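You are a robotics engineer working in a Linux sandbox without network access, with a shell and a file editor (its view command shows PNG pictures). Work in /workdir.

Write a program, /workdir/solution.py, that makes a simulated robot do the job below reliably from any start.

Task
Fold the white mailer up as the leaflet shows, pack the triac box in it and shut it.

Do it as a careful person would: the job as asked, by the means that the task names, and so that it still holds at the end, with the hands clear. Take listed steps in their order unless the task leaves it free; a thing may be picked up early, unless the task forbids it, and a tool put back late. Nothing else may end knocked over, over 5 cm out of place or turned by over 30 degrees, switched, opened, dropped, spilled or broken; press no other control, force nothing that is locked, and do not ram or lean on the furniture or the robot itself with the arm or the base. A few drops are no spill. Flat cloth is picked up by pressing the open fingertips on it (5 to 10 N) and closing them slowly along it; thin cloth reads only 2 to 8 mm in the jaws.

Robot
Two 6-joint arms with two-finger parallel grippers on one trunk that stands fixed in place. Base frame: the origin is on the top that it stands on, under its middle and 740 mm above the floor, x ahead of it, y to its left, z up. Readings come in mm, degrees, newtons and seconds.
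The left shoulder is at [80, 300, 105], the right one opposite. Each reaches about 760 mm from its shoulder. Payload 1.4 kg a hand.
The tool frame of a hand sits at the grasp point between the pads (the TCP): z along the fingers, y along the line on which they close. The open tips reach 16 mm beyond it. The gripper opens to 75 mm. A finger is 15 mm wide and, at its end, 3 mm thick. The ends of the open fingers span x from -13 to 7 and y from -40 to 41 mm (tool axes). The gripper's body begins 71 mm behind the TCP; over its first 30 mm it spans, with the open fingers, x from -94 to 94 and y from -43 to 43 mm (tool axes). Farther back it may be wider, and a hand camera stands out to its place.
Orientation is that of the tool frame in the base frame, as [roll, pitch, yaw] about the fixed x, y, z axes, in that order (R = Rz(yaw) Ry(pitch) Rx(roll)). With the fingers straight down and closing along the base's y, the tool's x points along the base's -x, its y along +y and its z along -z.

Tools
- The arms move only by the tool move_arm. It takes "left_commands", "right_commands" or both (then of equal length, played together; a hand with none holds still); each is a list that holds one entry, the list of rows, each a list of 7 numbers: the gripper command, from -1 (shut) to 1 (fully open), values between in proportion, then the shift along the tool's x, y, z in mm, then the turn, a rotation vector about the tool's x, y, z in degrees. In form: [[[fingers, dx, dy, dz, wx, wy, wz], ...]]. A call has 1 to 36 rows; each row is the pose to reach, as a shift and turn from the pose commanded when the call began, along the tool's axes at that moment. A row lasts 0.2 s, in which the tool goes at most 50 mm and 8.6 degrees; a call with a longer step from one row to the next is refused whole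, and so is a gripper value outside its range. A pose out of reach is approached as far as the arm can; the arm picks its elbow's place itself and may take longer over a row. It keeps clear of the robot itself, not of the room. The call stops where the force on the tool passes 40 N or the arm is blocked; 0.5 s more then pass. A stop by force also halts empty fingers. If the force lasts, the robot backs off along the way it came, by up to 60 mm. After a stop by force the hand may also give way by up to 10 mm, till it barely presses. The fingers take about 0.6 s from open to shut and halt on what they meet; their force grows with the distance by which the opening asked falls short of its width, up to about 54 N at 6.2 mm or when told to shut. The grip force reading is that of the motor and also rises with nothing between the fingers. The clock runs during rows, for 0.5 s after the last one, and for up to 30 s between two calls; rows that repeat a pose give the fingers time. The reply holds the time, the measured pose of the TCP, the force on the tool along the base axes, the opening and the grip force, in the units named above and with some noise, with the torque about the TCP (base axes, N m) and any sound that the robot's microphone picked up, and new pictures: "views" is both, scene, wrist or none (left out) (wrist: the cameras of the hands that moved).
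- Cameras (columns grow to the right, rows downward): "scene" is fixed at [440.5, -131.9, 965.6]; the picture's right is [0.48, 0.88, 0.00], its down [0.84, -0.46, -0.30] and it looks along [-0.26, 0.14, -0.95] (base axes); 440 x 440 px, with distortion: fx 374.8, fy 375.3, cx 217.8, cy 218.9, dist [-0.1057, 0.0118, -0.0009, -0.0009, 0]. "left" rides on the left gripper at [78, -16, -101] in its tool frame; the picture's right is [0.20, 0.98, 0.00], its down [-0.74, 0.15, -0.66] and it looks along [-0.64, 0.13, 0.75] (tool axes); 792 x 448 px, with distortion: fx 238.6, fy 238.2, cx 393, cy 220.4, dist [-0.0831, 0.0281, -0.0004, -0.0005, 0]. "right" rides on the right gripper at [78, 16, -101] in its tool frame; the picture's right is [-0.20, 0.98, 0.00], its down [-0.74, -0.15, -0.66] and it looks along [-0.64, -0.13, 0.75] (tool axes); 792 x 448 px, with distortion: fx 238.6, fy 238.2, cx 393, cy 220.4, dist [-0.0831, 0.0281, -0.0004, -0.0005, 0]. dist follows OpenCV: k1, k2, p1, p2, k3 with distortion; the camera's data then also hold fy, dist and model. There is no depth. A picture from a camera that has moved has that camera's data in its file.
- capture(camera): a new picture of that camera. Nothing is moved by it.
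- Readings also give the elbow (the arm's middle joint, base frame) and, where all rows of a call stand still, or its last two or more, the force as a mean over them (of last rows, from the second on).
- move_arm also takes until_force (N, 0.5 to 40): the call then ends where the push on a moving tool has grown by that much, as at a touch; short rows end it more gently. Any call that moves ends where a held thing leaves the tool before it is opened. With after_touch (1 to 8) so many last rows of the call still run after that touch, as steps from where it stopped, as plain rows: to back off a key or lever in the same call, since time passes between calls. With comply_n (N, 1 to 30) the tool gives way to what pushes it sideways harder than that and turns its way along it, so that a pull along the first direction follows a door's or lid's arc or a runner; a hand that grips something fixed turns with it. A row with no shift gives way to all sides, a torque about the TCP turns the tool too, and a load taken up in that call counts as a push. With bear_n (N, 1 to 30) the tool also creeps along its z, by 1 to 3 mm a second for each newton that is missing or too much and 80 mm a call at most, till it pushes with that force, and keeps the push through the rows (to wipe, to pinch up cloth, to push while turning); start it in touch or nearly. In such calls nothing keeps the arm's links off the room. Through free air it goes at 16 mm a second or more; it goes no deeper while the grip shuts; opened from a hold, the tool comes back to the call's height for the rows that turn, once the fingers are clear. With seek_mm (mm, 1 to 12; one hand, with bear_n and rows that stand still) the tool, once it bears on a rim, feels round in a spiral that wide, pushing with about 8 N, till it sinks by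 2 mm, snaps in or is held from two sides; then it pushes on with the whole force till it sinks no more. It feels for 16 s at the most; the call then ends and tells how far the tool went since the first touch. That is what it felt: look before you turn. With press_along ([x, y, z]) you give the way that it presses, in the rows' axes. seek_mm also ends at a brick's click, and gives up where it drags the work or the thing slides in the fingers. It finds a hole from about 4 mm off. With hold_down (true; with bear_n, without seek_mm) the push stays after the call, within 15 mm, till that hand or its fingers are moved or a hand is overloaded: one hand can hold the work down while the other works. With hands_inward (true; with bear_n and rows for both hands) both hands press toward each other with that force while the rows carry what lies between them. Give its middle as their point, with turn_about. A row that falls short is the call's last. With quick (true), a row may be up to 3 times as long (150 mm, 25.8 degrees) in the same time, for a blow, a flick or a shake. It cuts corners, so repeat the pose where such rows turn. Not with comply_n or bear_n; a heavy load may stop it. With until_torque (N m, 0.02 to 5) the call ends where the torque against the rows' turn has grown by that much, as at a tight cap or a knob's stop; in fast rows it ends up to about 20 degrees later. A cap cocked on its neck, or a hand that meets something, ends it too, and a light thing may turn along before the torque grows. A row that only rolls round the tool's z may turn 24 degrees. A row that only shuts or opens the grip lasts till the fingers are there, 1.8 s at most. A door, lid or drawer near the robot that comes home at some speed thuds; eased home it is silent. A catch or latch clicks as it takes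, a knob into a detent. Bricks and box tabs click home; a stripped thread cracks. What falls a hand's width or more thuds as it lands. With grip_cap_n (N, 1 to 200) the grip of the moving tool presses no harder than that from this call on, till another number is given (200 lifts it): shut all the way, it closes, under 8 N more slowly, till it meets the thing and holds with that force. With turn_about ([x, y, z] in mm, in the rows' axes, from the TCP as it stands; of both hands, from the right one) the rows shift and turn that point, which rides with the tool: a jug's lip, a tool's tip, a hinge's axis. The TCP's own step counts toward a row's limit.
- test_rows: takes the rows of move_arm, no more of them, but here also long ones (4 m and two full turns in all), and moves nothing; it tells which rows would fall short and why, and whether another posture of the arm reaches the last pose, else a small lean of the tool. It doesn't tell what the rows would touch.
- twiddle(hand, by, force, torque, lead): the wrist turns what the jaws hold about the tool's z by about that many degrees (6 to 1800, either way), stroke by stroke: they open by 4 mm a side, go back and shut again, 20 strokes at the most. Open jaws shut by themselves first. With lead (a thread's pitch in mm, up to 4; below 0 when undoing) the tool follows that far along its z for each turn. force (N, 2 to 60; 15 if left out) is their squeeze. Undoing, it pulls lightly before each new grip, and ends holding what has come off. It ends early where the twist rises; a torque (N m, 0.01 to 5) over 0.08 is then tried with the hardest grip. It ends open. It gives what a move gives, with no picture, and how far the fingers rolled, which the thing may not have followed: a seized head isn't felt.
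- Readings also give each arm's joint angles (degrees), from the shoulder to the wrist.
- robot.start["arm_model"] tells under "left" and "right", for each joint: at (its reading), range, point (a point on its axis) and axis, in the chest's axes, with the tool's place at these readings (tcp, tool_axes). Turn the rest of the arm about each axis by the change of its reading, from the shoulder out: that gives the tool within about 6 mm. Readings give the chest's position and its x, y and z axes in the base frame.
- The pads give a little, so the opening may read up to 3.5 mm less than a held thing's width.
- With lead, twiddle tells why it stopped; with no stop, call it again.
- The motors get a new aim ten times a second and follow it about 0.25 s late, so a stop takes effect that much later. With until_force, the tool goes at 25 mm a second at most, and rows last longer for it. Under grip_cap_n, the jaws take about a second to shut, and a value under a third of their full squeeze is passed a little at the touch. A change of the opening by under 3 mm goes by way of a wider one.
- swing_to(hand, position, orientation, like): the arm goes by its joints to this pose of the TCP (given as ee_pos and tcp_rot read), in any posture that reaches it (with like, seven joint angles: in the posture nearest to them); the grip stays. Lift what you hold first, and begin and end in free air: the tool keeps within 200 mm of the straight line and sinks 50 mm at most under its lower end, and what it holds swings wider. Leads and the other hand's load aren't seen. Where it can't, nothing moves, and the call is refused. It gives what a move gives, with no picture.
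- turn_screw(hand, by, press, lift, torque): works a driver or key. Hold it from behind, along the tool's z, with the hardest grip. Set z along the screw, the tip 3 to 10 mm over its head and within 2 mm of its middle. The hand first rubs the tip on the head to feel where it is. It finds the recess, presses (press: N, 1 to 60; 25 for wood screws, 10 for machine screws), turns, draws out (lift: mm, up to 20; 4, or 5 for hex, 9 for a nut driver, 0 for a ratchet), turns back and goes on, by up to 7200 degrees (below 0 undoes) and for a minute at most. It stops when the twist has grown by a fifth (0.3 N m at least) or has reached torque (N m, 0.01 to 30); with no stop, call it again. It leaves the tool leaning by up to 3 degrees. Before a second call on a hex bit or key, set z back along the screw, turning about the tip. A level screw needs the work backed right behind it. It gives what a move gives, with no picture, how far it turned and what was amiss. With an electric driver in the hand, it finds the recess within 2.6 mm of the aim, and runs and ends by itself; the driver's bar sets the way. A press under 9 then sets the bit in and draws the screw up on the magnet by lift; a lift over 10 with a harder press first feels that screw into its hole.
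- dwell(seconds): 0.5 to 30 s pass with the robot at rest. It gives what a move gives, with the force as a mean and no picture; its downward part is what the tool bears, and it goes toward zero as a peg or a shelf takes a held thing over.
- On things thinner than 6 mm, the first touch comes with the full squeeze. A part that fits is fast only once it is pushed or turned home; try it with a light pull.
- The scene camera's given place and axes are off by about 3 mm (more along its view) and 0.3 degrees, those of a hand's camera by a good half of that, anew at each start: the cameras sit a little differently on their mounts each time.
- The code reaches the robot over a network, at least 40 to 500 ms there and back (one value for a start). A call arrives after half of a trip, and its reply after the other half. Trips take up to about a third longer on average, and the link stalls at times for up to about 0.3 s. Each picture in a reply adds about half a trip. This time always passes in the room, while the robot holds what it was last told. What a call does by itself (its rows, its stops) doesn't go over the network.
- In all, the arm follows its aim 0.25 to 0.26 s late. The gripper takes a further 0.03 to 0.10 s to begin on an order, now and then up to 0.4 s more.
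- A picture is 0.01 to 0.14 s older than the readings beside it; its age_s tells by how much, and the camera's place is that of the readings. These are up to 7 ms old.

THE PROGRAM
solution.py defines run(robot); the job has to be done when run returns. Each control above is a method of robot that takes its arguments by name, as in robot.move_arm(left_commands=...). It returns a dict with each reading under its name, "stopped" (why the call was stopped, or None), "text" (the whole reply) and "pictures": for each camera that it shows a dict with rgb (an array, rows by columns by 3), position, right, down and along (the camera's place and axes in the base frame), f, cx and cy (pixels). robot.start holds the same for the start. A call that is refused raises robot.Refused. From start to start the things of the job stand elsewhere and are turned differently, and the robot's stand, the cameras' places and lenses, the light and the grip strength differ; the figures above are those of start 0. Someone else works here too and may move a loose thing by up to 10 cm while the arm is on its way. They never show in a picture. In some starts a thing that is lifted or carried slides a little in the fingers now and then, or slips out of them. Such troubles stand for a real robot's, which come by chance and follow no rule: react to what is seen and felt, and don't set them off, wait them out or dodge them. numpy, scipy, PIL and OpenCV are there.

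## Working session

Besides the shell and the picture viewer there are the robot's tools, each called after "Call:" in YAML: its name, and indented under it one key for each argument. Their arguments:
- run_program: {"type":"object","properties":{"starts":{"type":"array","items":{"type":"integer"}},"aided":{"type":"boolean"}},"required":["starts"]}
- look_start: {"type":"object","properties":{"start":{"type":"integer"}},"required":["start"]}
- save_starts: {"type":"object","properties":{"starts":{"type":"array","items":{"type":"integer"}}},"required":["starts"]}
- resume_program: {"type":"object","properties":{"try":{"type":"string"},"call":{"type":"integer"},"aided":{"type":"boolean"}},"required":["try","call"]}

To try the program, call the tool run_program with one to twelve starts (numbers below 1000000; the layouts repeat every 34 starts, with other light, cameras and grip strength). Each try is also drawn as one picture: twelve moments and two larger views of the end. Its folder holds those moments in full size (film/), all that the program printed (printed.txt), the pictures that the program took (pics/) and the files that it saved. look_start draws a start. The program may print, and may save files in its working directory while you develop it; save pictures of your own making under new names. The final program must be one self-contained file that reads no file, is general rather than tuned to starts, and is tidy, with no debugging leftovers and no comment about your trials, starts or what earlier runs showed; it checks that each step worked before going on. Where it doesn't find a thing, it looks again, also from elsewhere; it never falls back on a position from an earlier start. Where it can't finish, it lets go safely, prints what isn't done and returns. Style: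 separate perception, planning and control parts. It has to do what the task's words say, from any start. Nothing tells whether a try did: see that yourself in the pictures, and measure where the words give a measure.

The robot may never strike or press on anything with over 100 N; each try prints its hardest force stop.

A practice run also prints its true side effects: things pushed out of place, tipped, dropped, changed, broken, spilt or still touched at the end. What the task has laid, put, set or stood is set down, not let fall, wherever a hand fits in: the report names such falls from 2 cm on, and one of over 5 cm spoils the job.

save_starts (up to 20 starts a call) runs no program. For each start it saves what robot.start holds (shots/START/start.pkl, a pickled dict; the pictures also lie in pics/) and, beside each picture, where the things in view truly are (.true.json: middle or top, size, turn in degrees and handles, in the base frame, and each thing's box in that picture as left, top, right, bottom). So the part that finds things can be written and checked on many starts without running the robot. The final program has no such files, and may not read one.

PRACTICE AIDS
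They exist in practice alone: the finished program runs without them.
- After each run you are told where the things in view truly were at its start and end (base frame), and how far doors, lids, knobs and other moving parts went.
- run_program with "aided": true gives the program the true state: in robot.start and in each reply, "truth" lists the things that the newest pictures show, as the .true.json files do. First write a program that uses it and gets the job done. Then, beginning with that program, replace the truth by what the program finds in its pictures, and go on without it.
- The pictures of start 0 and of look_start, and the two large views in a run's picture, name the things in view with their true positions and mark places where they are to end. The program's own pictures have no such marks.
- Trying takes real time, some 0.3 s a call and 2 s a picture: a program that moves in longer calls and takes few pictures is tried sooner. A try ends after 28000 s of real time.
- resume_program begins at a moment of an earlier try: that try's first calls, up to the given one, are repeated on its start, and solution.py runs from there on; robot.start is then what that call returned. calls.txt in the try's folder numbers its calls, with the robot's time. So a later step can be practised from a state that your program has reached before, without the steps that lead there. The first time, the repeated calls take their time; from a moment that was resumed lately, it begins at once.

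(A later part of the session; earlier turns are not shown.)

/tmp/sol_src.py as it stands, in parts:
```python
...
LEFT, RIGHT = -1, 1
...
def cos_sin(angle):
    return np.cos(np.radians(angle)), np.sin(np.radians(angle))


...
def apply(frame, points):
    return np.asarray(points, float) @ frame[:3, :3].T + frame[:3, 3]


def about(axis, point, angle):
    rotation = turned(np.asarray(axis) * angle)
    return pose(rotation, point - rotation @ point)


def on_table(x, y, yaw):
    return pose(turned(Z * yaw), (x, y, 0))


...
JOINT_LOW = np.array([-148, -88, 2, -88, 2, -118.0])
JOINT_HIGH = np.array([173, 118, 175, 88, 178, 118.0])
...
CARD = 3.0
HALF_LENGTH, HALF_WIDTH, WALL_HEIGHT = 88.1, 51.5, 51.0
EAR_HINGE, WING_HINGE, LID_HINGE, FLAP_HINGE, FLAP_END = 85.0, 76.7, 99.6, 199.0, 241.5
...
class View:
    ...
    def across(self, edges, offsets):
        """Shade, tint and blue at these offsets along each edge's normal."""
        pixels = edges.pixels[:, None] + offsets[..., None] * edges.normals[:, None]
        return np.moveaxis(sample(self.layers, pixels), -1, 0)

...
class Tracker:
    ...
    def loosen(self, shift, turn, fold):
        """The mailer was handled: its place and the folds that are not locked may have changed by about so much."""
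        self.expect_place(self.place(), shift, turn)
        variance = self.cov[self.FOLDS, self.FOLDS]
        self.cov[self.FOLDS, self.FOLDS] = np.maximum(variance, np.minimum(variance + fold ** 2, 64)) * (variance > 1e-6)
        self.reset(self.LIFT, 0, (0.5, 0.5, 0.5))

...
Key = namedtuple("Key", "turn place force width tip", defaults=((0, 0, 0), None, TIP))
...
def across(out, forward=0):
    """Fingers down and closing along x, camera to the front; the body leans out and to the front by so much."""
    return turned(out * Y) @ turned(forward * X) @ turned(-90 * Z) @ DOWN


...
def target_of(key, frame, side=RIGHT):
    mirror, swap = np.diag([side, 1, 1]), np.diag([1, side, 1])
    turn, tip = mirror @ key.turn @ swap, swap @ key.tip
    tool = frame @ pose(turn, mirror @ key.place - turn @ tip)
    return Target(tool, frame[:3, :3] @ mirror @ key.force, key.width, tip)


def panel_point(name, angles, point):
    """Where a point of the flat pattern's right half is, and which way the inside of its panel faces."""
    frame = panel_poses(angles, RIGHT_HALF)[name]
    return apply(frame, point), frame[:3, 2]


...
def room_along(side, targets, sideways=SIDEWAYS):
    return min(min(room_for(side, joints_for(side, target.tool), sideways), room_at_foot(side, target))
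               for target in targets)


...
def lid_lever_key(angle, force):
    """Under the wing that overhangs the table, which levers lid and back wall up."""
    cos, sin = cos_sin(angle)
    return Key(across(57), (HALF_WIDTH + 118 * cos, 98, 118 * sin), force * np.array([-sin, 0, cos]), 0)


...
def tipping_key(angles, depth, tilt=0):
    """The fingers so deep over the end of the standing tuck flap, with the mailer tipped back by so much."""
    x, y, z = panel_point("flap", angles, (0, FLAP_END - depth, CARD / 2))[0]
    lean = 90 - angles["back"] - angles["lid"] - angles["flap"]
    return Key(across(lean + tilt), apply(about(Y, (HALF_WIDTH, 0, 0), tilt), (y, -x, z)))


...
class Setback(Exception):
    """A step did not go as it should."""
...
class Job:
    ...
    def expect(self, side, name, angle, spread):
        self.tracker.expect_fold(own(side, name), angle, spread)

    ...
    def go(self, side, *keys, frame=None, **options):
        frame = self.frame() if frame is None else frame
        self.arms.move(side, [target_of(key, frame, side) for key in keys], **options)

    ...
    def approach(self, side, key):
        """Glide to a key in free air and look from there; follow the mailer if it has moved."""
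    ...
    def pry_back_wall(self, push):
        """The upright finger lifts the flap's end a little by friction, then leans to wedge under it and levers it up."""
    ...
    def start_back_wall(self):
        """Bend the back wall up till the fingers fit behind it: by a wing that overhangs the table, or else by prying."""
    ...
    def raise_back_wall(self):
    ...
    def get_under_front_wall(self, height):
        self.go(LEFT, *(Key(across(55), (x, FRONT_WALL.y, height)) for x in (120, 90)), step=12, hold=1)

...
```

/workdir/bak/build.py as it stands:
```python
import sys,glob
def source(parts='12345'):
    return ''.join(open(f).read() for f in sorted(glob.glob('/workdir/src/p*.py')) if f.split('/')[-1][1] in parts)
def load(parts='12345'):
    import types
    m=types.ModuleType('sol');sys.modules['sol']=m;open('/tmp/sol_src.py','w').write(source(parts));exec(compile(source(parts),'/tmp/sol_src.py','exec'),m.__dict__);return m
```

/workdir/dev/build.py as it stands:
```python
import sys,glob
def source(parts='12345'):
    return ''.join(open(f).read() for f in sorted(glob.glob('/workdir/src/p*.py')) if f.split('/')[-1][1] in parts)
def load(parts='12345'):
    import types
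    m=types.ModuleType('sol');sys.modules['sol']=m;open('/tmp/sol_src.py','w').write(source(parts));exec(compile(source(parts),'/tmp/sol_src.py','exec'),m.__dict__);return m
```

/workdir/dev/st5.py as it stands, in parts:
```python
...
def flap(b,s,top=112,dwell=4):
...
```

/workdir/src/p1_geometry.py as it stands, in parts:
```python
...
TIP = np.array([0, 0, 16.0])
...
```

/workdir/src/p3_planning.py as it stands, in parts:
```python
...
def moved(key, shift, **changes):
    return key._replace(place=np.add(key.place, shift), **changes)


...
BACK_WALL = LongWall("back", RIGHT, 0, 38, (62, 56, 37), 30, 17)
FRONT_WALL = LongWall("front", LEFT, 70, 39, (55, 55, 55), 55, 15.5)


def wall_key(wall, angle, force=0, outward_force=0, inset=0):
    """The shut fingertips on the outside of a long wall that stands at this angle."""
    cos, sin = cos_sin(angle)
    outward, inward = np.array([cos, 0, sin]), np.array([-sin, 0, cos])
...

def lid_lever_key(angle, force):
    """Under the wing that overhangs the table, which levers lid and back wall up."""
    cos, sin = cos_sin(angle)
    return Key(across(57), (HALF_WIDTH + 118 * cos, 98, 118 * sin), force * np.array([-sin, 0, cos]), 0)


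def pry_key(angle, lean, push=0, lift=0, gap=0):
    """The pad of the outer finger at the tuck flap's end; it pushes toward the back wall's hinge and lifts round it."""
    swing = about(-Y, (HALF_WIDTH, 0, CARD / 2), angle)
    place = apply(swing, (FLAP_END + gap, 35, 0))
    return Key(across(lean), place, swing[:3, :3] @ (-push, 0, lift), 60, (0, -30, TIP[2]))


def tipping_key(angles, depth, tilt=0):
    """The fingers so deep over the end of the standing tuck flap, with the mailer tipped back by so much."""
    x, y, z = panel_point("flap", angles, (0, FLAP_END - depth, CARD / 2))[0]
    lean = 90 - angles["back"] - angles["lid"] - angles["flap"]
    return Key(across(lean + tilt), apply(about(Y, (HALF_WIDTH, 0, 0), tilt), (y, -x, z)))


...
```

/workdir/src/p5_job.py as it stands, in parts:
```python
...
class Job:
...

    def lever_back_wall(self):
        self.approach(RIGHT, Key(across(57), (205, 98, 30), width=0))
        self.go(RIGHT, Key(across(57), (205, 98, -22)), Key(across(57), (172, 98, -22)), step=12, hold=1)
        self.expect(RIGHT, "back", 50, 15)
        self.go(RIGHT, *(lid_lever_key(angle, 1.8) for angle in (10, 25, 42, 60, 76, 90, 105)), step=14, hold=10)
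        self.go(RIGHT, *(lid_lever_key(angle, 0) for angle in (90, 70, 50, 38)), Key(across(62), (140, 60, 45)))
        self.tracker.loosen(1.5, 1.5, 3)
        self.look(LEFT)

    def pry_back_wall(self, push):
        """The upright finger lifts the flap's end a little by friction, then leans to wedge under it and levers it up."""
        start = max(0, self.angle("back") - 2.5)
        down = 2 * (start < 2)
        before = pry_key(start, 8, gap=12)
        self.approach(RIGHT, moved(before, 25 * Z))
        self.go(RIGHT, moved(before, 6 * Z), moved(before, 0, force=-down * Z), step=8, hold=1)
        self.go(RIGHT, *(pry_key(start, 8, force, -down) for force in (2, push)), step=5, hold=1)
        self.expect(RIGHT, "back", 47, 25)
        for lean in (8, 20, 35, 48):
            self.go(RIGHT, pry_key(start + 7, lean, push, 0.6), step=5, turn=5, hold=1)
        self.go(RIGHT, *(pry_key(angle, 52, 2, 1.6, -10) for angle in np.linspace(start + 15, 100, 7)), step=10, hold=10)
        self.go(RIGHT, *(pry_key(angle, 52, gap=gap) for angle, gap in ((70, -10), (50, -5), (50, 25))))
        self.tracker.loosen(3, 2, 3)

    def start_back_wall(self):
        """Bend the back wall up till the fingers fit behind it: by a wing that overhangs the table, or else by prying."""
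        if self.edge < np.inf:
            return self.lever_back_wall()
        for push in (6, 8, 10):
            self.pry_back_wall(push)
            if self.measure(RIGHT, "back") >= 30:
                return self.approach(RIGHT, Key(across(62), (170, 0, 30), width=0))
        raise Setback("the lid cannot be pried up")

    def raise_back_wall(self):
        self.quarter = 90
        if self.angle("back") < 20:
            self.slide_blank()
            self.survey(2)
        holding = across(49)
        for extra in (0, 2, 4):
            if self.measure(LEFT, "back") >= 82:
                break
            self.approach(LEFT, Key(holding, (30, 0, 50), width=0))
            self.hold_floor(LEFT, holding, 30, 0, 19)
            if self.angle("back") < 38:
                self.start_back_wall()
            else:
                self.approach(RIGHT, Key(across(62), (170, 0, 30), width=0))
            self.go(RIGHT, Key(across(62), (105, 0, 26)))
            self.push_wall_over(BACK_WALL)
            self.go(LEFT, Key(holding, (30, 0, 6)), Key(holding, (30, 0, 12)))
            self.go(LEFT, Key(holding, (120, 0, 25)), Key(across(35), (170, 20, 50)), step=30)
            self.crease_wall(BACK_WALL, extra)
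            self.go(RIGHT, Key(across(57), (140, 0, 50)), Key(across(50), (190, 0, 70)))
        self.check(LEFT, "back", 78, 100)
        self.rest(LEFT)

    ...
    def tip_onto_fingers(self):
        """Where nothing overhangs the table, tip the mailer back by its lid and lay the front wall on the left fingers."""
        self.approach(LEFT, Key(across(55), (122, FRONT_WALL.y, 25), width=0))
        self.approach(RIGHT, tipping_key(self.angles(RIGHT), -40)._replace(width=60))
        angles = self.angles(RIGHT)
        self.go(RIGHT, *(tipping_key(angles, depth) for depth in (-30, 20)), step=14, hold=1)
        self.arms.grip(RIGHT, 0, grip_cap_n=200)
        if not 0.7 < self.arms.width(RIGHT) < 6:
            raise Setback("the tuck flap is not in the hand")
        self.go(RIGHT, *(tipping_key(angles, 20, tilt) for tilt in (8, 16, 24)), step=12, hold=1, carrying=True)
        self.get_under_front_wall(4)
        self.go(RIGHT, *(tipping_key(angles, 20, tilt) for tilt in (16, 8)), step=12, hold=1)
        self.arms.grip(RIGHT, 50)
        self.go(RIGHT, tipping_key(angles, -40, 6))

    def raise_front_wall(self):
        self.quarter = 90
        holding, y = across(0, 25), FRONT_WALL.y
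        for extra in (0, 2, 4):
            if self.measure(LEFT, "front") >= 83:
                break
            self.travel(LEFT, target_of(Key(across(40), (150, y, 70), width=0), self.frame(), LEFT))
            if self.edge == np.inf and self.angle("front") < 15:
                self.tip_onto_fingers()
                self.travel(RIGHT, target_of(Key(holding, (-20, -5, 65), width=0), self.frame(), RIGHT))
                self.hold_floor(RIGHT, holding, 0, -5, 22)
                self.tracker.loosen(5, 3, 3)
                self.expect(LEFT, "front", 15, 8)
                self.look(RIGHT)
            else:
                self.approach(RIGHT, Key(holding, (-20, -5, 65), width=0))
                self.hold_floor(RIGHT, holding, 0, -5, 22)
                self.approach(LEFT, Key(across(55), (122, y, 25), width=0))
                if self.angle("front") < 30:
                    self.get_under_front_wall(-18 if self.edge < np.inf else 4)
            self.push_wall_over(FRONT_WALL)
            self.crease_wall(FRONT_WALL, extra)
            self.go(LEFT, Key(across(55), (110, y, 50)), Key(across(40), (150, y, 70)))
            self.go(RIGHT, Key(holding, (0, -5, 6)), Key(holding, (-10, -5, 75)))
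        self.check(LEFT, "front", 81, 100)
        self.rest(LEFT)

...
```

```bash
cd /workdir && export OMP_NUM_THREADS=1 && cat > /tmp/t.py <<'E'
import sys; sys.path.insert(0,'/workdir/dev')
import build; S=build.load(); from sol import *
for pl in ((220,72),(238,92),(225,65)):
  F=on_table(*pl,270)
  for x0 in (0,30,50,-30):
    out=[]
    for fw in (-20,0,15,25,35,45,60):
        r=[]
        for back in (80,98):
            A=dict(back=back,lid=0,flap=0)
            def key(depth,tilt=0):
                x,y,z=panel_point('flap',A,(x0,FLAP_END-depth,1.5))[0]
                return Key(across(90-back+tilt,fw),apply(about(Y,(HALF_WIDTH,0,0),tilt),(y,-x,z)),width=60)
            r.append(room_along(1,[target_of(k,F,1) for k in (key(-35),key(20),key(20,24),key(-35,6))]))
        out.append('%d:%d/%d'%(fw,*r))
    print(pl,x0,' '.join(out))
print(JOINT_LOW,JOINT_HIGH)
E
python /tmp/t.py
```

```text
(220, 72) 0 -20:-96/-172 0:-31/-148 15:8/-135 25:-4/-129 35:-34/-126 45:-57/-68 60:-63/-36
(220, 72) 30 -20:-76/-174 0:-24/-152 15:2/-143 25:-30/-139 35:-58/-127 45:-72/-89 60:-52/-73
(220, 72) 50 -20:-66/-175 0:-21/-155 15:-14/-147 25:-47/-146 35:-70/-135 45:-73/-104 60:-32/-97
(220, 72) -30 -20:-135/-170 0:-41/-143 15:8/-127 25:19/-119 35:-8/-112 45:-35/-50 60:-55/0
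(238, 92) 0 -20:-146/-166 0:-43/-141 15:4/-127 25:13/-120 35:-12/-114 45:-33/-101 60:-40/-29
(238, 92) 30 -20:-95/-168 0:-32/-145 15:4/-134 25:-9/-129 35:-34/-127 45:-49/-127 60:-40/-66
(238, 92) 50 -20:-80/-169 0:-27/-148 15:3/-138 25:-25/-135 35:-47/-135 45:-55/-138 60:-30/-91
(238, 92) -30 -20:-150/-164 0:-60/-136 15:1/-119 25:34/-110 35:9/-101 45:-12/-93 60:-28/5
(225, 65) 0 -20:-98/-173 0:-31/-148 15:9/-135 25:0/-129 35:-31/-96 45:-58/-57 60:-69/-25
(225, 65) 30 -20:-78/-175 0:-24/-153 15:6/-143 25:-26/-139 35:-57/-104 45:-76/-78 60:-62/-62
(225, 65) 50 -20:-67/-176 0:-21/-156 15:-10/-148 25:-45/-146 35:-72/-112 45:-80/-92 60:-44/-86
(225, 65) -30 -20:-136/-171 0:-41/-143 15:9/-127 25:23/-119 35:-5/-98 45:-33/-39 60:-58/10
[-148.  -88.    2.  -88.    2. -118.] [173. 118. 175.  88. 178. 118.]
```

```bash
cd /workdir && export OMP_NUM_THREADS=1 && cat > /tmp/t.py <<'E'
import sys; sys.path.insert(0,'/workdir/dev')
import build; S=build.load(); from sol import *
for pl in ((220,72),(238,92)):
  F=on_table(*pl,270)
  for x0 in (0,):
   for lean in (35,45,55,62):
    out=[]
    for fw in (-20,0,15,25,35):
        r=[]
        for back in (80,98):
            A=dict(back=back,lid=0,flap=0)
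            def key(tilt,up=0):
                x,y,z=panel_point('flap',A,(x0,FLAP_END,1.5))[0]
                return Key(across(lean,fw),apply(about(Y,(HALF_WIDTH,0,0),tilt),(y,-x,z+up)),width=0,tip=(0,-5,-14))
            r.append(room_along(1,[target_of(k,F,1) for k in (key(-5,40),key(-5),key(0),key(24))]))
        out.append('%d:%d/%d'%(fw,*r))
    print(pl,lean,' '.join(out))
print(TIP)
E
python /tmp/t.py; grep -n "def hand_parts" -A32 src/p1_geometry.py
```

```text
(220, 72) 35 -20:35/46 0:65/79 15:31/46 25:6/25 35:-19/7
(220, 72) 45 -20:78/98 0:60/66 15:27/31 25:1/9 35:-27/-10
(220, 72) 55 -20:76/104 0:59/57 15:27/23 25:2/0 35:-28/-22
(220, 72) 62 -20:69/99 0:56/53 15:23/20 25:0/-4 35:-26/-28
(238, 92) 35 -20:27/30 0:78/97 15:46/65 25:23/46 35:1/30
(238, 92) 45 -20:75/93 0:71/82 15:39/50 25:15/30 35:-8/12
(238, 92) 55 -20:93/102 0:67/72 15:37/40 25:13/19 35:-12/0
(238, 92) 62 -20:87/103 0:66/67 15:38/36 25:15/15 35:-11/-4
[ 0.  0. 16.]
168:def hand_parts(side, width):
169-    """Convex parts of the fingers and the gripper's body, then of the camera, in the tool's axes."""
170-    fingers = [np.concatenate([block((back, 6.5), (sign * width / 2, sign * (width / 2 + thick)), (z,))
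171-                               for z, back, thick in pair])
172-               for sign in SIDES for pair in zip(FINGER_SECTIONS, FINGER_SECTIONS[1:])]
173-    body = [block((-94, 10), (-43, 43), (-51, -80)), cylinder((-44, 0, -80), (-44, 0, -195), 35)]
174-    camera = [cylinder((74, 16 * side, -97), (98, 21 * side, -125), 22),
175-              cylinder((-15, 0, -125), (90, 16 * side, -122), 8)]
176-    return fingers + body, camera
177-
178-
179-def hand_points(side):
180-    """Points all over the hand, its fingers shut and half open."""
181-    points = np.concatenate([filled(part) for width in (0, 45) for part in sum(hand_parts(side, width), [])])
182-    return points[np.unique(np.round(points / 22), axis=0, return_index=True)[1]]
183-
184-
185-HAND_POINTS = {side: hand_points(side) for side in SIDES}
186-
187-
188-def arm_links(arm):
189-    """The links as (start, end, radius), from the table to the wrist's motor."""
190-    points = [arm.points[0] * (1, 1, 0), *arm.points[1:5], arm.motor]
191-    return list(zip(points, points[1:], (48, 42, 40, 36, 32)))
192-
193-
194-def outer_points(side, arm):
195-    """Points all over the hand and the wrist."""
196-    rings = 32 * np.array([arm.axes[3], np.cross(arm.axes[3], arm.axes[4])])
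197-    wrist = np.linspace(arm.points[4], arm.motor, 3)[1:, None] + np.r_[rings, -rings]
198-    return np.r_[apply(arm.tool, HAND_POINTS[side]), wrist.reshape(-1, 3)]
199-
200-
```

```bash
cd /workdir && export OMP_NUM_THREADS=1 && python - <<'E'
import sys; sys.path.insert(0,'dev'); from ed import *
cut(P3,'def tipping_key(','\n\n\n# ----','''def tipping_key(angles, tilt, above=0):
    """The shut fingers hooked over the end of the standing tuck flap, with the mailer tipped back by so much."""
    x, y, z = panel_point("flap", angles, (0, FLAP_END, CARD / 2))[0]
    return Key(across(42), apply(about(Y, (HALF_WIDTH, 0, 0), tilt), (y, -x, z + above)), width=0, tip=(0, -7, -14))''')
cut(P5,'        self.approach(RIGHT, tipping_key(self.angles(RIGHT), -40)','    def raise_front_wall','''        self.approach(RIGHT, tipping_key(self.angles(RIGHT), 5, 45))
        angles = self.angles(RIGHT)
        self.go(RIGHT, tipping_key(angles, -6, 35), *(tipping_key(angles, tilt) for tilt in (-6, 0, 7, 14, 21)), step=10, hold=1)
        self.get_under_front_wall(4)
        self.go(RIGHT, *(tipping_key(angles, tilt) for tilt in (14, 7, 0)), tipping_key(angles, 0, 45), step=10)

''')
E
W=1 python dev/dry2.py "[31]" "range(4,5)"; ./mk tries=1
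```

```text
31 calls 200 rows 1652 cpu 19 4 get_under_ l.table 7@120,70,4; 4 RISK R4 4s 33,0,219>-20,-5,65; 4 push_wall_ l.cmotor 7@24,70,29; 4 push_wall_ l.hands 13@24,70,29; 4 crease_wal l.hands 11@20,70,25; 4 crease_wal l.cmotor 10@22,70,28
```

Call:
run_program:
  starts: [31,65]
  aided: true

```text
start 31: the program ran to its end; ended at 390 s after 138 calls; force stops 0; side effects: none; picture: runs/064_start31/film.png
truly, at the start (base frame, mm): white mailer middle [150.0, 70.0, 2.0], turned -64.0 degrees; triac box middle [190.0, -247.0, 14.0], turned 129.0 degrees; white mailer inside top [154.0, 71.0, 3.0], turned -64.0 degrees; white mailer tuck flap middle [348.0, 165.0, 2.0], turned to 0.0 degrees (shut 90.0, open 0.0); white mailer left lid wing middle [245.0, 220.0, 2.0], turned to 0.0 degrees (shut 90.0, open 0.0); white mailer lid middle [285.0, 135.0, 2.0], turned to -0.0 degrees (shut 90.0, open 0.0); white mailer left back ear middle [170.0, 198.0, 2.0], turned to 0.0 degrees (shut 90.0, open 0.0); white mailer right lid wing middle [327.0, 51.0, 2.0], turned to 0.0 degrees (shut 90.0, open 0.0); white mailer back wall middle [218.0, 103.0, 2.0], turned to -0.0 degrees (shut 90.0, open 0.0); leaflet middle [546.0, -41.0, 133.0], turned -104.0 degrees; white mailer right inner wall middle [223.0, -80.0, 2.0], turned to 0.0 degrees (shut 90.0, open 0.0); white mailer right wall top middle [211.0, -56.0, 2.0], turned to 0.0 degrees (shut 90.0, open 0.0); white mailer right back ear middle [264.0, 6.0, 2.0], turned to 0.0 degrees (shut 90.0, open 0.0); white mailer left outer wall middle [101.0, 171.0, 2.0], turned to -0.0 degrees (shut 90.0, open 0.0); white mailer left wall top middle [89.0, 195.0, 2.0], turned to -0.0 degrees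 (shut 90.0, open 0.0); white mailer left inner wall middle [77.0, 219.0, 2.0], turned to 0.0 degrees (shut 90.0, open 0.0)
truly, at the end (base frame, mm): white mailer middle [221.0, 70.0, 2.0], turned 179.0 degrees; triac box middle [230.0, -336.0, 14.0], turned -179.0 degrees; white mailer inside top [221.0, 66.0, 3.0], turned 179.0 degrees; white mailer tuck flap middle [218.0, -141.0, 49.0], turned to 1.1 degrees (shut 90.0, open 0.0); white mailer left front ear middle [329.0, 142.0, 2.0], turned to 0.0 degrees (shut 90.0, open 0.0); white mailer front wall middle [222.0, 145.0, 2.0], turned to 0.4 degrees (shut 90.0, open 0.0); white mailer left lid wing middle [313.0, -79.0, 23.0], turned to 0.0 degrees (shut 90.0, open 0.0); white mailer lid middle [219.0, -76.0, 23.0], turned to 18.6 degrees (shut 90.0, open 0.0); white mailer left outer wall middle [333.0, 68.0, 2.0], turned to 0.1 degrees (shut 90.0, open 0.0); white mailer left wall top middle [361.0, 67.0, 2.0], turned to -0.0 degrees (shut 90.0, open 0.0); white mailer left inner wall middle [387.0, 67.0, 2.0], turned to -0.0 degrees (shut 90.0, open 0.0); white mailer right front ear middle [115.0, 145.0, 2.0], turned to 0.0 degrees (shut 90.0, open 0.0); white mailer left back ear middle [327.0, -6.0, 3.0], turned to 0.0 degrees (shut 90.0, open 0.0); white mailer right lid wing middle [125.0, -76.0, 23.0], turned to 0.1 degrees (shut 90.0, open 0.0); leaflet middle [546.0, -41.0, 133.0], turned -104.0 degrees; white mailer back wall middle [220.0, -6.0, 3.0], turned to 3.1 degrees (shut 90.0, open 0.0)
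truly, parts that move: white mailer tuck flap turns from 90 (shut) to 0 (open) degrees: 0 at the start, -0.2 to 1.1 on the way, 1.1 at the end; white mailer left lid wing turns from 90 (shut) to 0 (open) degrees: 0 at the start, 0 to 0 on the way, 0 at the end; white mailer lid turns from 90 (shut) to 0 (open) degrees: -0 at the start, -0 to 27.1 on the way, 18.6 at the end; white mailer left back ear turns from 90 (shut) to 0 (open) degrees: 0 at the start, 0 to 0 on the way, 0 at the end; white mailer right lid wing turns from 90 (shut) to 0 (open) degrees: 0 at the start, 0 to 0.1 on the way, 0.1 at the end; white mailer back wall turns from 90 (shut) to 0 (open) degrees: -0 at the start, -0 to 8.3 on the way, 3.1 at the end; white mailer right inner wall turns from 90 (shut) to 0 (open) degrees: 0 at the start, 0 to 0 on the way, -0 at the end; white mailer right wall top turns from 90 (shut) to 0 (open) degrees: 0 at the start, 0 to 0 on the way, 0 at the end

start 65: the program ran to its end; ended at 382 s after 144 calls; force stops 0; side effects: none; picture: runs/064_start65/film.png
truly, at the start (base frame, mm): white mailer middle [150.0, 70.0, 2.0], turned -64.0 degrees; triac box middle [190.0, -247.0, 14.0], turned 129.0 degrees; white mailer inside top [154.0, 71.0, 3.0], turned -64.0 degrees; white mailer tuck flap middle [348.0, 165.0, 2.0], turned to 0.0 degrees (shut 90.0, open 0.0); white mailer left lid wing middle [245.0, 220.0, 2.0], turned to 0.0 degrees (shut 90.0, open 0.0); white mailer lid middle [285.0, 135.0, 2.0], turned to -0.0 degrees (shut 90.0, open 0.0); white mailer left back ear middle [170.0, 198.0, 2.0], turned to 0.0 degrees (shut 90.0, open 0.0); white mailer right lid wing middle [327.0, 51.0, 2.0], turned to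 0.0 degrees (shut 90.0, open 0.0); white mailer back wall middle [218.0, 103.0, 2.0], turned to -0.0 degrees (shut 90.0, open 0.0); leaflet middle [546.0, -41.0, 133.0], turned -104.0 degrees; white mailer right inner wall middle [223.0, -80.0, 2.0], turned to 0.0 degrees (shut 90.0, open 0.0); white mailer right wall top middle [211.0, -56.0, 2.0], turned to 0.0 degrees (shut 90.0, open 0.0); white mailer right back ear middle [264.0, 6.0, 2.0], turned to 0.0 degrees (shut 90.0, open 0.0); white mailer left outer wall middle [101.0, 171.0, 2.0], turned to -0.0 degrees (shut 90.0, open 0.0); white mailer left wall top middle [89.0, 195.0, 2.0], turned to -0.0 degrees (shut 90.0, open 0.0); white mailer left inner wall middle [77.0, 219.0, 2.0], turned to 0.0 degrees (shut 90.0, open 0.0)
truly, at the end (base frame, mm): white mailer middle [222.0, 73.0, 2.0], turned 178.0 degrees; triac box middle [229.0, -338.0, 14.0], turned -180.0 degrees; white mailer inside top [221.0, 69.0, 3.0], turned 178.0 degrees; white mailer tuck flap middle [214.0, -144.0, 29.0], turned to -0.6 degrees (shut 90.0, open 0.0); white mailer left front ear middle [331.0, 143.0, 2.0], turned to 0.1 degrees (shut 90.0, open 0.0); white mailer front wall middle [224.0, 148.0, 2.0], turned to 0.4 degrees (shut 90.0, open 0.0); white mailer left lid wing middle [311.0, -80.0, 13.0], turned to 0.0 degrees (shut 90.0, open 0.0); white mailer lid middle [217.0, -75.0, 13.0], turned to 13.4 degrees (shut 90.0, open 0.0); white mailer left outer wall middle [334.0, 69.0, 2.0], turned to 0.0 degrees (shut 90.0, open 0.0); white mailer left wall top middle [361.0, 68.0, 2.0], turned to -0.0 degrees (shut 90.0, open 0.0); white mailer left inner wall middle [388.0, 67.0, 2.0], turned to -0.0 degrees (shut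 90.0, open 0.0); white mailer right front ear middle [117.0, 150.0, 2.0], turned to 0.1 degrees (shut 90.0, open 0.0); white mailer left back ear middle [326.0, -5.0, 2.0], turned to 0.1 degrees (shut 90.0, open 0.0); white mailer right lid wing middle [123.0, -73.0, 14.0], turned to 0.1 degrees (shut 90.0, open 0.0); leaflet middle [546.0, -41.0, 133.0], turned -104.0 degrees; white mailer back wall middle [219.0, -3.0, 2.0], turned to 0.0 degrees (shut 90.0, open 0.0)
truly, parts that move: white mailer tuck flap turns from 90 (shut) to 0 (open) degrees: 0 at the start, -0.6 to 0.9 on the way, -0.6 at the end; white mailer left lid wing turns from 90 (shut) to 0 (open) degrees: 0 at the start, 0 to 0 on the way, 0 at the end; white mailer lid turns from 90 (shut) to 0 (open) degrees: -0 at the start, -0 to 24.4 on the way, 13.4 at the end; white mailer left back ear turns from 90 (shut) to 0 (open) degrees: 0 at the start, 0 to 0.1 on the way, 0.1 at the end; white mailer right lid wing turns from 90 (shut) to 0 (open) degrees: 0 at the start, 0 to 0.1 on the way, 0.1 at the end; white mailer back wall turns from 90 (shut) to 0 (open) degrees: -0 at the start, -0.1 to 3.3 on the way, 0 at the end; white mailer right inner wall turns from 90 (shut) to 0 (open) degrees: 0 at the start, 0 to 0 on the way, -0 at the end; white mailer right wall top turns from 90 (shut) to 0 (open) degrees: 0 at the start, 0 to 0 on the way, -0 at the end
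```

```bash
cd /workdir && ./o 64 - 3,4 | cut -c1-110
```

```text
17:21
== 064_start31
0#0  @150,70,-64 t0
1#20 
2#31  NO#39 NO#39 NO#49 NO#49 NO#59 NO#59 @221,71,179 t0 (#69 d15)
3#70 
 #72 L ok 252/97/0 d1 e15,-3,-1
 #74 L ok 242/96/0 d3 e15,-2,-1
 #77 R ok 236/95/0 d3 e15,-2,-1
 #79 R ok 206/93/0 d2 e14,-2,-1
 #82 L ok 127/97/0 d2 e13,-3,-1
 hold#83 L 31,1,10 e1,1,2 F0,0,-1 w0
 hold#84 L 31,-2,7 e1,-2,6 F6,-1,26 w0
 #86 R ok 165/95/0 d5 e11,-5,-2
 pry_#87 R 253,35,-1 e0,0,-1 F0,1,1 w59
 pry_#88 R 243,32,-1 e1,-3,-1 F7,0,0 w60
 pry_#89 R 242,33,21 e1,-2,-2 F5,0,0 w60 B4 L4
 pry_#90 R 242,33,23 e2,-2,-1 F6,3,1 w60
 pry_#91 R 243,34,22 e3,-1,-1 F6,0,0 w60
 pry_#92 R 244,34,23 e4,-1,0 F8,1,2 w59
 pry_#94 R 26,33,169 e4,-2,-10 F0,-1,0 w60 B0 L14
 pry_#95 R 191,36,164 e0,1,-2 F-1,1,0 w60
 #99 R ok 145/92/0 d2 e11,-5,-2 L-13
 #101 R ok 143/83/0 d2 e11,-5,-1 L-12
 pry_#102 R 254,35,1 e1,0,0 F0,1,2 w60 L4
 pry_#103 R 242,34,0 e0,-1,-1 F10,0,2 w60
 pry_#104 R 238,34,23 e-2,-1,-1 F8,-2,0 w60 L15
 pry_#105 R 209,40,34 e-31,5,10 F0,1,0 w60 B2 L25
 pry_#106 R 213,37,39 e-27,2,15 F1,2,-1 w60 L22
 pry_#107 R 218,34,41 e-22,-1,17 F0,0,-1 w60 L20
 pry_#109 R 26,33,170 e4,-2,-9 F0,0,-1 w60 L14
 pry_#110 R 192,34,165 e1,-1,-1 F-1,-1,-1 w60
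 #114 R ok 150/95/0 d1 e10,-6,-1 B+45? L-12
 #117 R ok 134/94/0 d6 e10,-7,-2
 #119 R ok 153/93/0 d2 e9,-6,-2
 pry_#120 R 253,36,14 e0,1,3 F0,1,1 w60 B0 L11
 pry_#121 R 236,34,13 e-5,-1,3 F10,-1,3 w60 L14
 pry_#122 R 197,42,37 e-41,7,3 F0,2,0 w60 B8 L27
 pry_#123 R 193,46,48 e-46,11,15 F0,1,-1 w60 L26
 pry_#124 R 205,38,52 e-34,3,19 F0,0,1 w60 L22
 pry_#125 R 213,33,52 e-25,-2,19 F0,0,0 w60 B5 L20
 pry_#127 R 26,33,169 e4,-2,-10 F1,-1,0 w60 B3
 pry_#128 R 191,34,162 e0,-1,-3 F-1,-1,-3 w60
 #131 R ok 151/97/0 d2 e10,-7,-1 L-6
Setback at 'raise the back wall': the lid cannot be pried up
 let_#134 L 89,-6,52 e-1,0,-1 F-1,-1,-1 w14
Not done: raise the back wall
end #138 17:21 err 6,-1,-2,-38,-31,-78 -12,6,-6,1,23,-11
== 064_start65
0#0  @150,70,-64 t0
1#20 
2#52  @222,70,178 t0 (#60 d18)
3#61 
 #63 L ok 242/93/0 d1 e15,-1,-1
 #65 L ok 252/98/0 d3 e15,-1,-1
 #68 R ok 200/95/0 d2 e14,-1,-1
 #70 R ok 249/93/0 d3 e13,-2,-1
 #73 L ok 121/94/0 d2 e13,-2,-1
 hold#74 L 30,1,10 e0,1,2 F0,0,1 w0
 hold#75 L 31,-2,7 e1,-2,6 F3,0,26 w0
 #77 R ok 168/94/0 d5 e11,-3,-1
 pry_#78 R 254,34,2 e0,-1,2 F-2,-1,3 w59
 pry_#79 R 244,32,1 e2,-3,1 F6,2,4 w60
 pry_#80 R 243,32,20 e3,-3,-3 F6,1,-1 w60 B3 L3
 pry_#81 R 244,33,21 e4,-2,-2 F5,1,0 w60
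 pry_#82 R 245,34,22 e4,-1,-1 F6,1,1 w60
 pry_#83 R 245,35,22 e5,0,-2 F8,1,1 w60
 pry_#85 R 25,32,169 e3,-3,-10 F1,0,0 w60 B0 L17
 pry_#86 R 191,34,163 e0,-1,-2 F-1,0,0 w60
 #90 R ok 144/91/0 d1 e11,-4,-1 L-15
 #92 R ok 139/80/0 d2 e11,-3,-1 L-13
 pry_#93 R 254,35,3 e1,0,0 F0,-1,1 w59 L4
 pry_#94 R 243,33,2 e2,-2,-1 F10,0,2 w60
 pry_#95 R 239,33,26 e-1,-2,0 F7,0,1 w60 L15
 pry_#96 R 214,38,34 e-26,3,8 F2,1,0 w59 L24
 pry_#97 R 213,38,41 e-27,3,15 F0,1,0 w59 B2 L23
 pry_#98 R 220,32,42 e-20,-3,16 F-1,-1,-1 w59 L21
 pry_#100 R 26,33,169 e5,-2,-10 F0,1,1 w59 B0 L17
 pry_#101 R 192,33,162 e2,-2,-3 F-1,-1,-2 w59
 #105 R ok 138/90/0 d2 e10,-5,-1 B+53 L-15
 #109 R NO 26/20/2 e10,-5,-1 B+53 L-12 | L14
 #109 R? NO 27/20/3 e10,-5,-1 B+53 L-12
 #110 S NO 69/45/17 e10,-5,-1 B+53 L-12
 #110 S? ok 104/93/0 e8,-5,-1 B+15 L-18 lw-6
 rais#111 R 108,4,20 e3,4,-6 F1,0,1 w0 L13
 push#112 R 101,0,2 e12,0,-5 F16,2,4 w0 L4
 push#113 R 100,0,11 e14,0,-7 F22,2,3 w0 L9
 push#114 R 62,7,66 e-19,7,40 F0,0,-1 w0 L13
 push#115 R 62,3,48 e-10,3,15 F0,0,0 w0
 push#116 R 57,1,45 e-6,1,8 F0,0,-1 w0
 push#117 R 50,2,43 e-3,2,4 F1,-1,1 w0
 push#118 R 41,0,37 e-1,0,-2 F2,-1,1 w0
 push#119 R 35,0,28 e2,0,-7 F1,0,0 w0
 push#120 R 27,0,21 e3,0,-7 F0,-1,0 w0
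 push#121 R 41,-3,4 e16,-3,-25 F0,1,0 w0
 rais#122 L 29,4,15 e-1,4,3 F0,0,0 w0
 rais#123 L 168,19,48 e-2,-1,-2 F-1,0,0 w0
 crea#124 R 41,-4,4 e18,-4,-23 F2,0,4 w0
 crea#125 R 40,-4,5 e19,-4,-20 F4,0,12 w0
 crea#127 R 64,0,32 e0,0,-2 F0,1,2 w0 @222,73,178 t0
 rais#128 R 191,-3,69 e1,-3,-1 F-1,-1,-1 w0
 #130 L ok 147/96/0 d4 e10,-3,-1 B+107 L-17 lbe-18? lw-5
 #133 L ok 198/84/9 d3 e11,-3,-1 B+119 L-17 rbe+7
 #136 L ok 99/64/7 d2 e11,-4,-1 B+119 L-22 rbe+7
Setback at 'raise the back wall': the back stands at 119 degrees
  !#139 left hand out of reach, : row 2 (row 2: joint 4 at its end (1 is at the shoulder); short by 3.0 mm and
 let_#139 L 58,-16,207 e-9,3,-39 F2,-1,-3 w13
Not done: raise the back wall
end #144 17:20 err 5,-6,3,-41,-32,-78 -11,9,-11,3,25,-17
```

```bash
cd /workdir && grep -l "lever_bac" runs/05*/out.txt runs/04*/out.txt | xargs grep -H "lever_bac" | grep " B[0-9]" | tail -12 | cut -c1-130; f=$(grep -l "lever_bac.* B[0-9]" runs/05*/out.txt runs/04*/out.txt | tail -1); echo $f; sed -n '/^3 raise/,/^4 raise/p' $f | cut -c1-110; grep -n "def expect_fold" -A22 src/p2_perception.py
```

```text
runs/046_start6/out.txt:   lever_bac#62 R 22,96,112 e1,-2,-2 F2,0,0 w0 B101 L8 lw5
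runs/046_start6/out.txt:   lever_bac#63 R 140,59,45 e0,-1,0 F0,0,0 w0 B50 L1 lw2
runs/048_start12/out.txt:   lever_bac#62 R 25,96,112 e4,-2,-2 F2,0,0 w0 B99 L8 lw5
runs/048_start12/out.txt:   lever_bac#63 R 138,59,43 e-2,-1,-2 F0,0,1 w0 B49 L1 lw2
runs/048_start17/out.txt:   lever_bac#64 R 23,96,112 e2,-2,-2 F2,-1,0 w0 B100 L8 lw5
runs/048_start17/out.txt:   lever_bac#65 R 140,59,43 e0,-1,-2 F0,2,0 w0 B50 L1 lw2
runs/048_start4/out.txt:   lever_bac#60 R 24,97,113 e3,-1,-1 F0,-1,0 w0 B98 L8 lw5
runs/048_start4/out.txt:   lever_bac#61 R 140,61,43 e0,1,-2 F0,3,0 w0 B49 L1 lw2
runs/048_start6/out.txt:   lever_bac#62 R 23,97,112 e2,-1,-2 F1,0,0 w0 B100 L8 lw5
runs/048_start6/out.txt:   lever_bac#63 R 139,60,43 e-1,0,-2 F0,1,1 w0 B50 L1 lw2
runs/048_start9/out.txt:   lever_bac#67 R 22,96,113 e1,-2,-1 F2,1,1 w0 B100 L8 lw5
runs/048_start9/out.txt:   lever_bac#68 R 140,60,45 e0,0,0 F0,2,1 w0 B50 L1 lw2
runs/048_start9/out.txt
3 raise the back wall #49 06:08 
 #51 L ok 248/94/0 d9 e0,2,0 |
 #53 L ok 235/97/0 d2 e0,2,0 |
 #56 R ok 214/94/0 d0 e0,2,0 |
 #58 R ok 212/92/0 d1 e0,2,0 |
 #61 L ok 118/94/0 d2 e0,2,0 |
   hold_floo#62 L 30,1,7 e0,1,-1 F0,0,0 w0
   hold_floo#63 L 31,-5,5 e1,-5,4 F6,0,25 w0
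 #65 R ok 105/67/0 d8 e0,3,0 |
   lever_bac#66 R 173,97,-23 e1,-1,-1 F1,1,0 w0
   lever_bac#67 R 22,96,113 e1,-2,-1 F2,1,1 w0 B100 L8 lw5
   lever_bac#68 R 140,60,45 e0,0,0 F0,2,1 w0 B50 L1 lw2
 #69 L ok 31/81/0 d3 e-2,0,0 |
   raise_bac#70 R 106,3,27 e1,3,1 F0,1,1 w0
   push_wall#71 R 88,2,23 e3,2,3 F1,0,1 w0
   push_wall#72 R 78,-1,32 e1,-1,2 F0,0,-1 w0
   push_wall#73 R 68,-1,38 e-2,-1,3 F1,0,-1 w0 B63
   push_wall#74 R 57,-1,42 e-3,-1,3 F3,-1,0 w0 B78
   push_wall#75 R 47,-2,44 e-4,-2,4 F3,0,0 w0 B93
   push_wall#76 R 37,-2,42 e-4,-2,4 F3,0,2 w0 B106
   push_wall#77 R 32,-1,35 e0,-1,1 F3,-1,3 w0 B117
   push_wall#78 R 25,-2,29 e1,-2,0 F1,-1,4 w0 B133
   push_wall#79 R 25,-1,27 e0,-1,-2 F1,1,7 w0
   raise_bac#80 L 31,-4,10 e1,-4,-2 F0,0,-1 w0 B135 lbe-2 rbe-2
   raise_bac#81 L 168,20,48 e-2,0,-2 F0,-2,-1 w0
   crease_wa#82 R 24,-2,26 e1,-2,-1 F3,0,10 w0 B138 lbe-4 rbe-4
   crease_wa#83 R 22,-3,26 e1,-3,1 F2,0,15 w0 B142 lbe-11 rbe-11
   crease_wa#84 R 21,-3,25 e-1,-3,1 F3,0,17 w0 B144 lbe-16 rbe-16
   crease_wa#86 R 63,-2,35 e-1,-2,1 F0,2,0 w0 B88 lbe-12 rbe-12 @242,44,-177 t0
   raise_bac#87 R 190,-1,70 e0,-1,0 F0,-1,-1 w0
 #89 L ok 86/90/1 d12 e0,2,0 |
4 raise the front wall #90 06:11 
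294:    def expect_fold(self, name, angle, spread):
295-        self.reset(self.FOLDS[[HINGES.index(name)]], angle, spread)
296-        self.evidence[name] = 0
297-
298-    def expect_place(self, place, shift, turn):
299-        """The mailer was brought here, or left here, give or take so much."""
300-        self.mean[self.PLACE] = place
301-        self.cov[self.PLACE, self.PLACE] += np.square((shift, shift, turn))
302-
303-    def loosen(self, shift, turn, fold):
304-        """The mailer was handled: its place and the folds that are not locked may have changed by about so much."""
305-        self.expect_place(self.place(), shift, turn)
306-        variance = self.cov[self.FOLDS, self.FOLDS]
307-        self.cov[self.FOLDS, self.FOLDS] = np.maximum(variance, np.minimum(variance + fold ** 2, 64)) * (variance > 1e-6)
308-        self.reset(self.LIFT, 0, (0.5, 0.5, 0.5))
309-
310-    def follow_arm(self, side, joints):
311-        """The play in the joints is known only near the posture in which it was seen."""
312-        kept = np.exp(-np.linalg.norm(joints - self.last_joints.get(side, joints)) / 120)
313-        play = self.PLAY[side]
314-        self.mean[play] *= kept
315-        self.cov[play] *= kept
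316-        self.cov[:, play] *= kept
```

```bash
cd /workdir && grep -h "^V " runs/06[0-2]_*/out.txt | cut -c1-130 | tail -32
```

```text
V push=7 lean=12 width=60 yaw=8 at [ 3.5 -2.1  1.7]: -0.0/0.1 0.3/0.1 1.8/1.0 2.9/2.1 4.0/3.3 5.3/4.9 6.7/5.9 7.7/6.9 rest 0.0
V push=7 lean=12 width=60 yaw=-8 at [ 2.2 -1.4  1. ]: 0.0/-0.1 0.5/-0.1 1.6/1.0 3.1/2.4 4.1/3.6 5.5/4.9 6.7/5.9 7.9/7.3 rest -0.0
V push=7 lean=-10 width=40 back=True at [2.7 1.4 0.4]: 0.0/0.1 0.3/0.3 1.5/1.3 2.9/2.8 4.2/4.3 5.3/5.5 6.6/6.4 7.4/7.7 rest 0.0
V push=7 lean=-4 width=50 back=True at [1.9 0.8 0.2]: 0.0/-0.0 0.7/0.6 1.6/1.5 2.9/2.8 4.4/4.3 5.7/5.7 6.8/6.6 7.8/7.3 rest 0.0
V push=7 lean=12 width=60 down=6 at [ 2.1 -0.9  1.5]: 0.0/0.1 0.3/0.1 1.6/0.8 3.0/2.1 4.2/3.3 5.5/4.8 6.5/5.7 7.6/7.1 rest -0.0
V push=4 lean=12 width=60 at [ 0.7 -0.7  1.3]: -0.0/0.0 0.4/0.0 1.7/0.9 3.1/2.1 4.3/3.1 6.3/5.1 6.9/5.5 0.1/-0.0 SLIP rest 0.1
V push=11 lean=12 width=60 at [ 4.  -0.5  1.3]: 0.1/-0.0 1.0/0.0 1.7/1.0 2.8/2.4 3.9/3.8 4.8/5.3 5.8/6.2 6.9/8.3 rest -0.0
V push=11 lean=20 width=36 at [ 2.3 -0.7  0.9]: 0.0/0.0 0.8/0.0 1.6/1.2 2.8/2.5 3.9/3.9 4.9/6.0 6.0/6.9 0.2/-0.3 SLIP rest 0.2
V (4, 4, 6, 2, 0) at [ 0. -2.  1.]: 2:0(6) 20:1(7) 35:-11(0) over
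V (6, 6, 6, 2, 0) at [ 2. -2.  1.]: 2:2(6) 20:2(7) 35:2(7) 48:2(7) 58:3(7) 58:3(7) stuck
V (4, 4, 9, 2, 0) at [ 0. -3.  1.]: 2:0(9) 20:1(10) 35:1(10) 48:2(11) 58:2(10) 58:2(10) stuck
V (6, 6, 9, 2, 0) at [ 2. -1.  1.]: 2:2(9) 20:2(10) 35:2(11) 48:2(11) 58:2(11) 58:3(10) stuck
V (3, 3, 6, -3, 0) at [-0. -2.  1.]: -3:-0(6) 20:1(6) 35:1(7) 48:2(7) 58:2(7) 58:2(7) stuck
V (5, 5, 6, 7, 0) at [ 1. -1.  2.]: 7:1(6) 20:1(7) 35:1(7) 48:1(7) 58:2(7) 58:2(7) stuck
V (8, 8, 6, 2, 0) at [ 3. -3.  2.]: 2:3(6) 20:3(6) 35:2(7) 48:2(7) 58:2(7) 58:3(7) stuck
V (4, 4, 6, 8, 60) at [ 1. -2.  2.]: 8:1(5) 20:1(6) 35:-4(9) 48:-8(11) UNDER
V (6, 6, 6, 8, 60) at [ 2. -3.  2.]: 8:3(5) 20:3(6) 35:-9(12) UNDER
V (6, 6, 9, 8, 60) at [ 2. -4.  2.]: 8:3(9) 20:3(10) 35:-10(15) UNDER
V (4, 4, 9, 6, 75) at [ 1. -3.  2.]: 6:1(9) 20:1(10) 35:-0(11) 48:-6(14) 58:-7(13) 58:-10(15) UNDER
V (8, 8, 6, 8, 60) at [ 3. -3.  2.]: 8:3(6) 20:2(7) 35:-18(16) UNDER
V (4, 4, 6, 2, 0) at [ 1. -2. -1.]: 2:1(6) 20:2(7) 35:-9(0) over
V (6, 6, 6, 2, 0) at [ 2. -2. -1.]: 2:2(6) 20:2(7) 35:3(7) 48:4(7) 58:4(7) 58:4(7) stuck
V (4, 4, 9, 2, 0) at [ 1. -2. -1.]: 2:0(10) 20:1(10) 35:2(11) 48:3(11) 58:3(11) 58:4(10) stuck
V (6, 6, 9, 2, 0) at [ 2. -1. -1.]: 2:2(10) 20:2(11) 35:2(12) 48:3(11) 58:3(11) 58:-4(14) stuck
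V (3, 3, 6, -3, 0) at [-0. -0. -1.]: -3:-0(6) 20:1(7) 35:2(8) 48:3(8) 58:3(7) 58:4(7) stuck
V (5, 5, 6, 7, 0) at [ 0. -1.  0.]: 7:0(6) 20:1(7) 35:2(8) 48:3(7) 58:3(7) 58:3(7) stuck
V (8, 8, 6, 2, 0) at [ 3. -2. -0.]: 2:3(6) 20:3(7) 35:3(8) 48:3(8) 58:3(8) 58:4(8) stuck
V (4, 4, 6, 8, 60) at [ 1. -3.  0.]: 8:1(6) 20:1(8) 35:-6(11) 48:-9(12) UNDER
V (6, 6, 6, 8, 60) at [ 1. -3.  0.]: 8:2(6) 20:2(7) 35:-9(13) UNDER
V (6, 6, 9, 8, 60) at [ 2. -2.  0.]: 8:2(10) 20:2(11) 35:-11(16) UNDER
V (4, 4, 9, 6, 75) at [ 1. -2. -0.]: 6:1(10) 20:1(11) 35:-1(12) 48:-7(14) 58:-7(14) UNDER
V (8, 8, 6, 8, 60) at [ 2. -3.  0.]: 8:2(6) 20:2(7) 35:-10(13) UNDER
```

```bash
cd /workdir && export OMP_NUM_THREADS=1 && python - <<'E'
import sys; sys.path.insert(0,'dev'); from ed import *
cut(P5,'    def lever_back_wall(self):','        self.expect(RIGHT, "back", 50, 15)','''    def pry_lid(self, push):
        """The upright finger lifts the flap's end a little by friction, then leans to wedge under it and bends it up."""
        before = pry_key(0, 8, gap=12)
        self.approach(RIGHT, moved(before, 25 * Z, width=60))
        self.go(RIGHT, moved(before, 6 * Z), before._replace(force=-2 * Z), step=8, hold=1)
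        self.go(RIGHT, *(pry_key(0, 8, force, -2) for force in (2, push)), step=5, hold=1)
        self.expect(RIGHT, "back", 4, 5)
        self.expect(RIGHT, "lid", 4, 6)
        for lean in (8, 20, 35, 48):
            self.go(RIGHT, pry_key(7, lean, push, 0.6), step=5, turn=5, hold=1)
        self.go(RIGHT, *(pry_key(angle, 48, 4.5, 1) for angle in (14, 21, 28)), step=8, hold=10)
        self.go(RIGHT, pry_key(20, 48), pry_key(18, 48, gap=25))
        self.tracker.loosen(3, 2, 3)

    def get_under_wing(self):
        """Bring the shut fingers under a wing of the lid, which is pried up first unless it overhangs the table."""
        lean, height = (57, -22) if self.edge < np.inf else (53, 3)
        for push in (6, 6, 7, 8, None):
            self.approach(RIGHT, Key(across(lean), (205, 98, 30 if self.edge < np.inf else 50), width=0))
            if panel_point("wing", self.angles(RIGHT), (98, 185, 0))[0][2] > height + 5:
                return self.go(RIGHT, *(Key(across(lean), (x, 98, height)) for x in (205, 172)), step=12, hold=1)
            if push:
                self.pry_lid(push)
        raise Setback("the lid cannot be pried up")

    def lever_back_wall(self):
        self.get_under_wing()
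''')
cut(P5,'    def pry_back_wall(self, push):','    def raise_back_wall(self):','')
sub(P5,'self.start_back_wall()','self.lever_back_wall()')
E
W=1 python dev/dry2.py "[31]" "range(3,5)"; ./mk tries=1; grep -n "def panel_point" -A5 src/p3_planning.py
```

```text
31 calls 202 rows 1549 cpu 17 3 ~get_under r.LEAF 18@205,98,50; 3 ~get_under r.cLEAF 18@205,98,50; 3 ~pry_lid r.LEAF 24@205,100,55; 3 ~pry_lid r.cLEAF 24@205,100,55; 3 get_under_ r.LEAF -9@205,98,3; 3 get_under_ r.cLEAF -9@205,98,3; 3 lever_back r.LEAF 5@168,98,20; 3 lever_back r.cLEAF 3@168,98,20; 3 raise_back l.cam 78@120,0,25; 4 get_under_ l.table 7@120,70,4; 4 RISK R2 5s 23,0,219>-20,-5,65; 4 push_wall_ l.cmotor 7@24,70,29; 4 push_wall_ l.hands 13@24,70,29; 4 crease_wal l.hands 11@20,70,25; 4 crease_wal l.cmotor 10@22,70,28
36:def panel_point(name, angles, point):
37-    """Where a point of the flat pattern's right half is, and which way the inside of its panel faces."""
38-    frame = panel_poses(angles, RIGHT_HALF)[name]
39-    return apply(frame, point), frame[:3, 2]
40-
41-
```

```bash
cd /workdir && export OMP_NUM_THREADS=1 && python - <<'E'
import sys; sys.path.insert(0,'dev'); from ed import *
cut(P3,'def lid_lever_key(','def pry_key(','''def lid_lever_key(lever, angle, force):
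    """Under the lid, which levers the back wall up."""
    cos, sin = cos_sin(angle)
    place = (HALF_WIDTH + lever.radius * cos, lever.y, lever.radius * sin)
    return Key(across(57), place, force * np.array([-sin, 0, cos]), 0)


''')
sub(P3,'''55, 15.5)

''','''55, 15.5)

Lever = namedtuple("Lever", "y radius")
BY_WING, BY_FLAP = Lever(98, 118), Lever(35, 145)

''')
cut(P5,'    def get_under_wing(self):','        self.tracker.loosen(1.5, 1.5, 3)','''    def get_under_flap(self):
        for push in (6, 6, 7, 8):
            if flap_gap(self.angles(RIGHT)) < 9:
                self.pry_lid(push)
                self.approach(RIGHT, Key(across(53), (262, BY_FLAP.y, 40), width=0))
        if flap_gap(self.angles(RIGHT)) < 7:
            raise Setback("the lid cannot be pried up")
        self.approach(RIGHT, Key(across(53), (262, BY_FLAP.y, 20), width=0))
        self.go(RIGHT, *(Key(across(53), (x, BY_FLAP.y, 3)) for x in (258, 225)), step=12, hold=1)

    def get_under_wing(self):
        self.approach(RIGHT, Key(across(57), (205, BY_WING.y, 30), width=0))
        self.go(RIGHT, *(Key(across(57), (x, BY_WING.y, -22)) for x in (205, 172)), step=12, hold=1)

    def lever_back_wall(self):
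        """Lever it up by the wing that overhangs the table, or else by the flap."""
        lever, get_under = (BY_WING, self.get_under_wing) if self.edge < np.inf else (BY_FLAP, self.get_under_flap)
        get_under()
        self.expect(RIGHT, "back", 50, 15)
        self.go(RIGHT, *(lid_lever_key(lever, angle, 1.8) for angle in (10, 25, 42, 60, 76, 90, 105)), step=14, hold=10)
        self.go(RIGHT, *(lid_lever_key(lever, angle, 0) for angle in (90, 70, 50, 38)), Key(across(62), (140, 60, 45)))
''')
sub(P3,'def tipping_key(','''def flap_gap(angles):
    return panel_point("flap", angles, (0, FLAP_END, 0))[0][2]


def tipping_key(''')
E
W=1 python dev/dry2.py "[31]" "range(3,5)"; ./mk tries=1
```

```text
31 calls 201 rows 1537 cpu 16 3 raise_back l.cam 78@120,0,25; 4 get_under_ l.table 7@120,70,4; 4 RISK R2 5s 23,0,219>-20,-5,65; 4 push_wall_ l.cmotor 7@24,70,29; 4 push_wall_ l.hands 13@24,70,29; 4 crease_wal l.hands 11@20,70,25; 4 crease_wal l.cmotor 10@22,70,28
```

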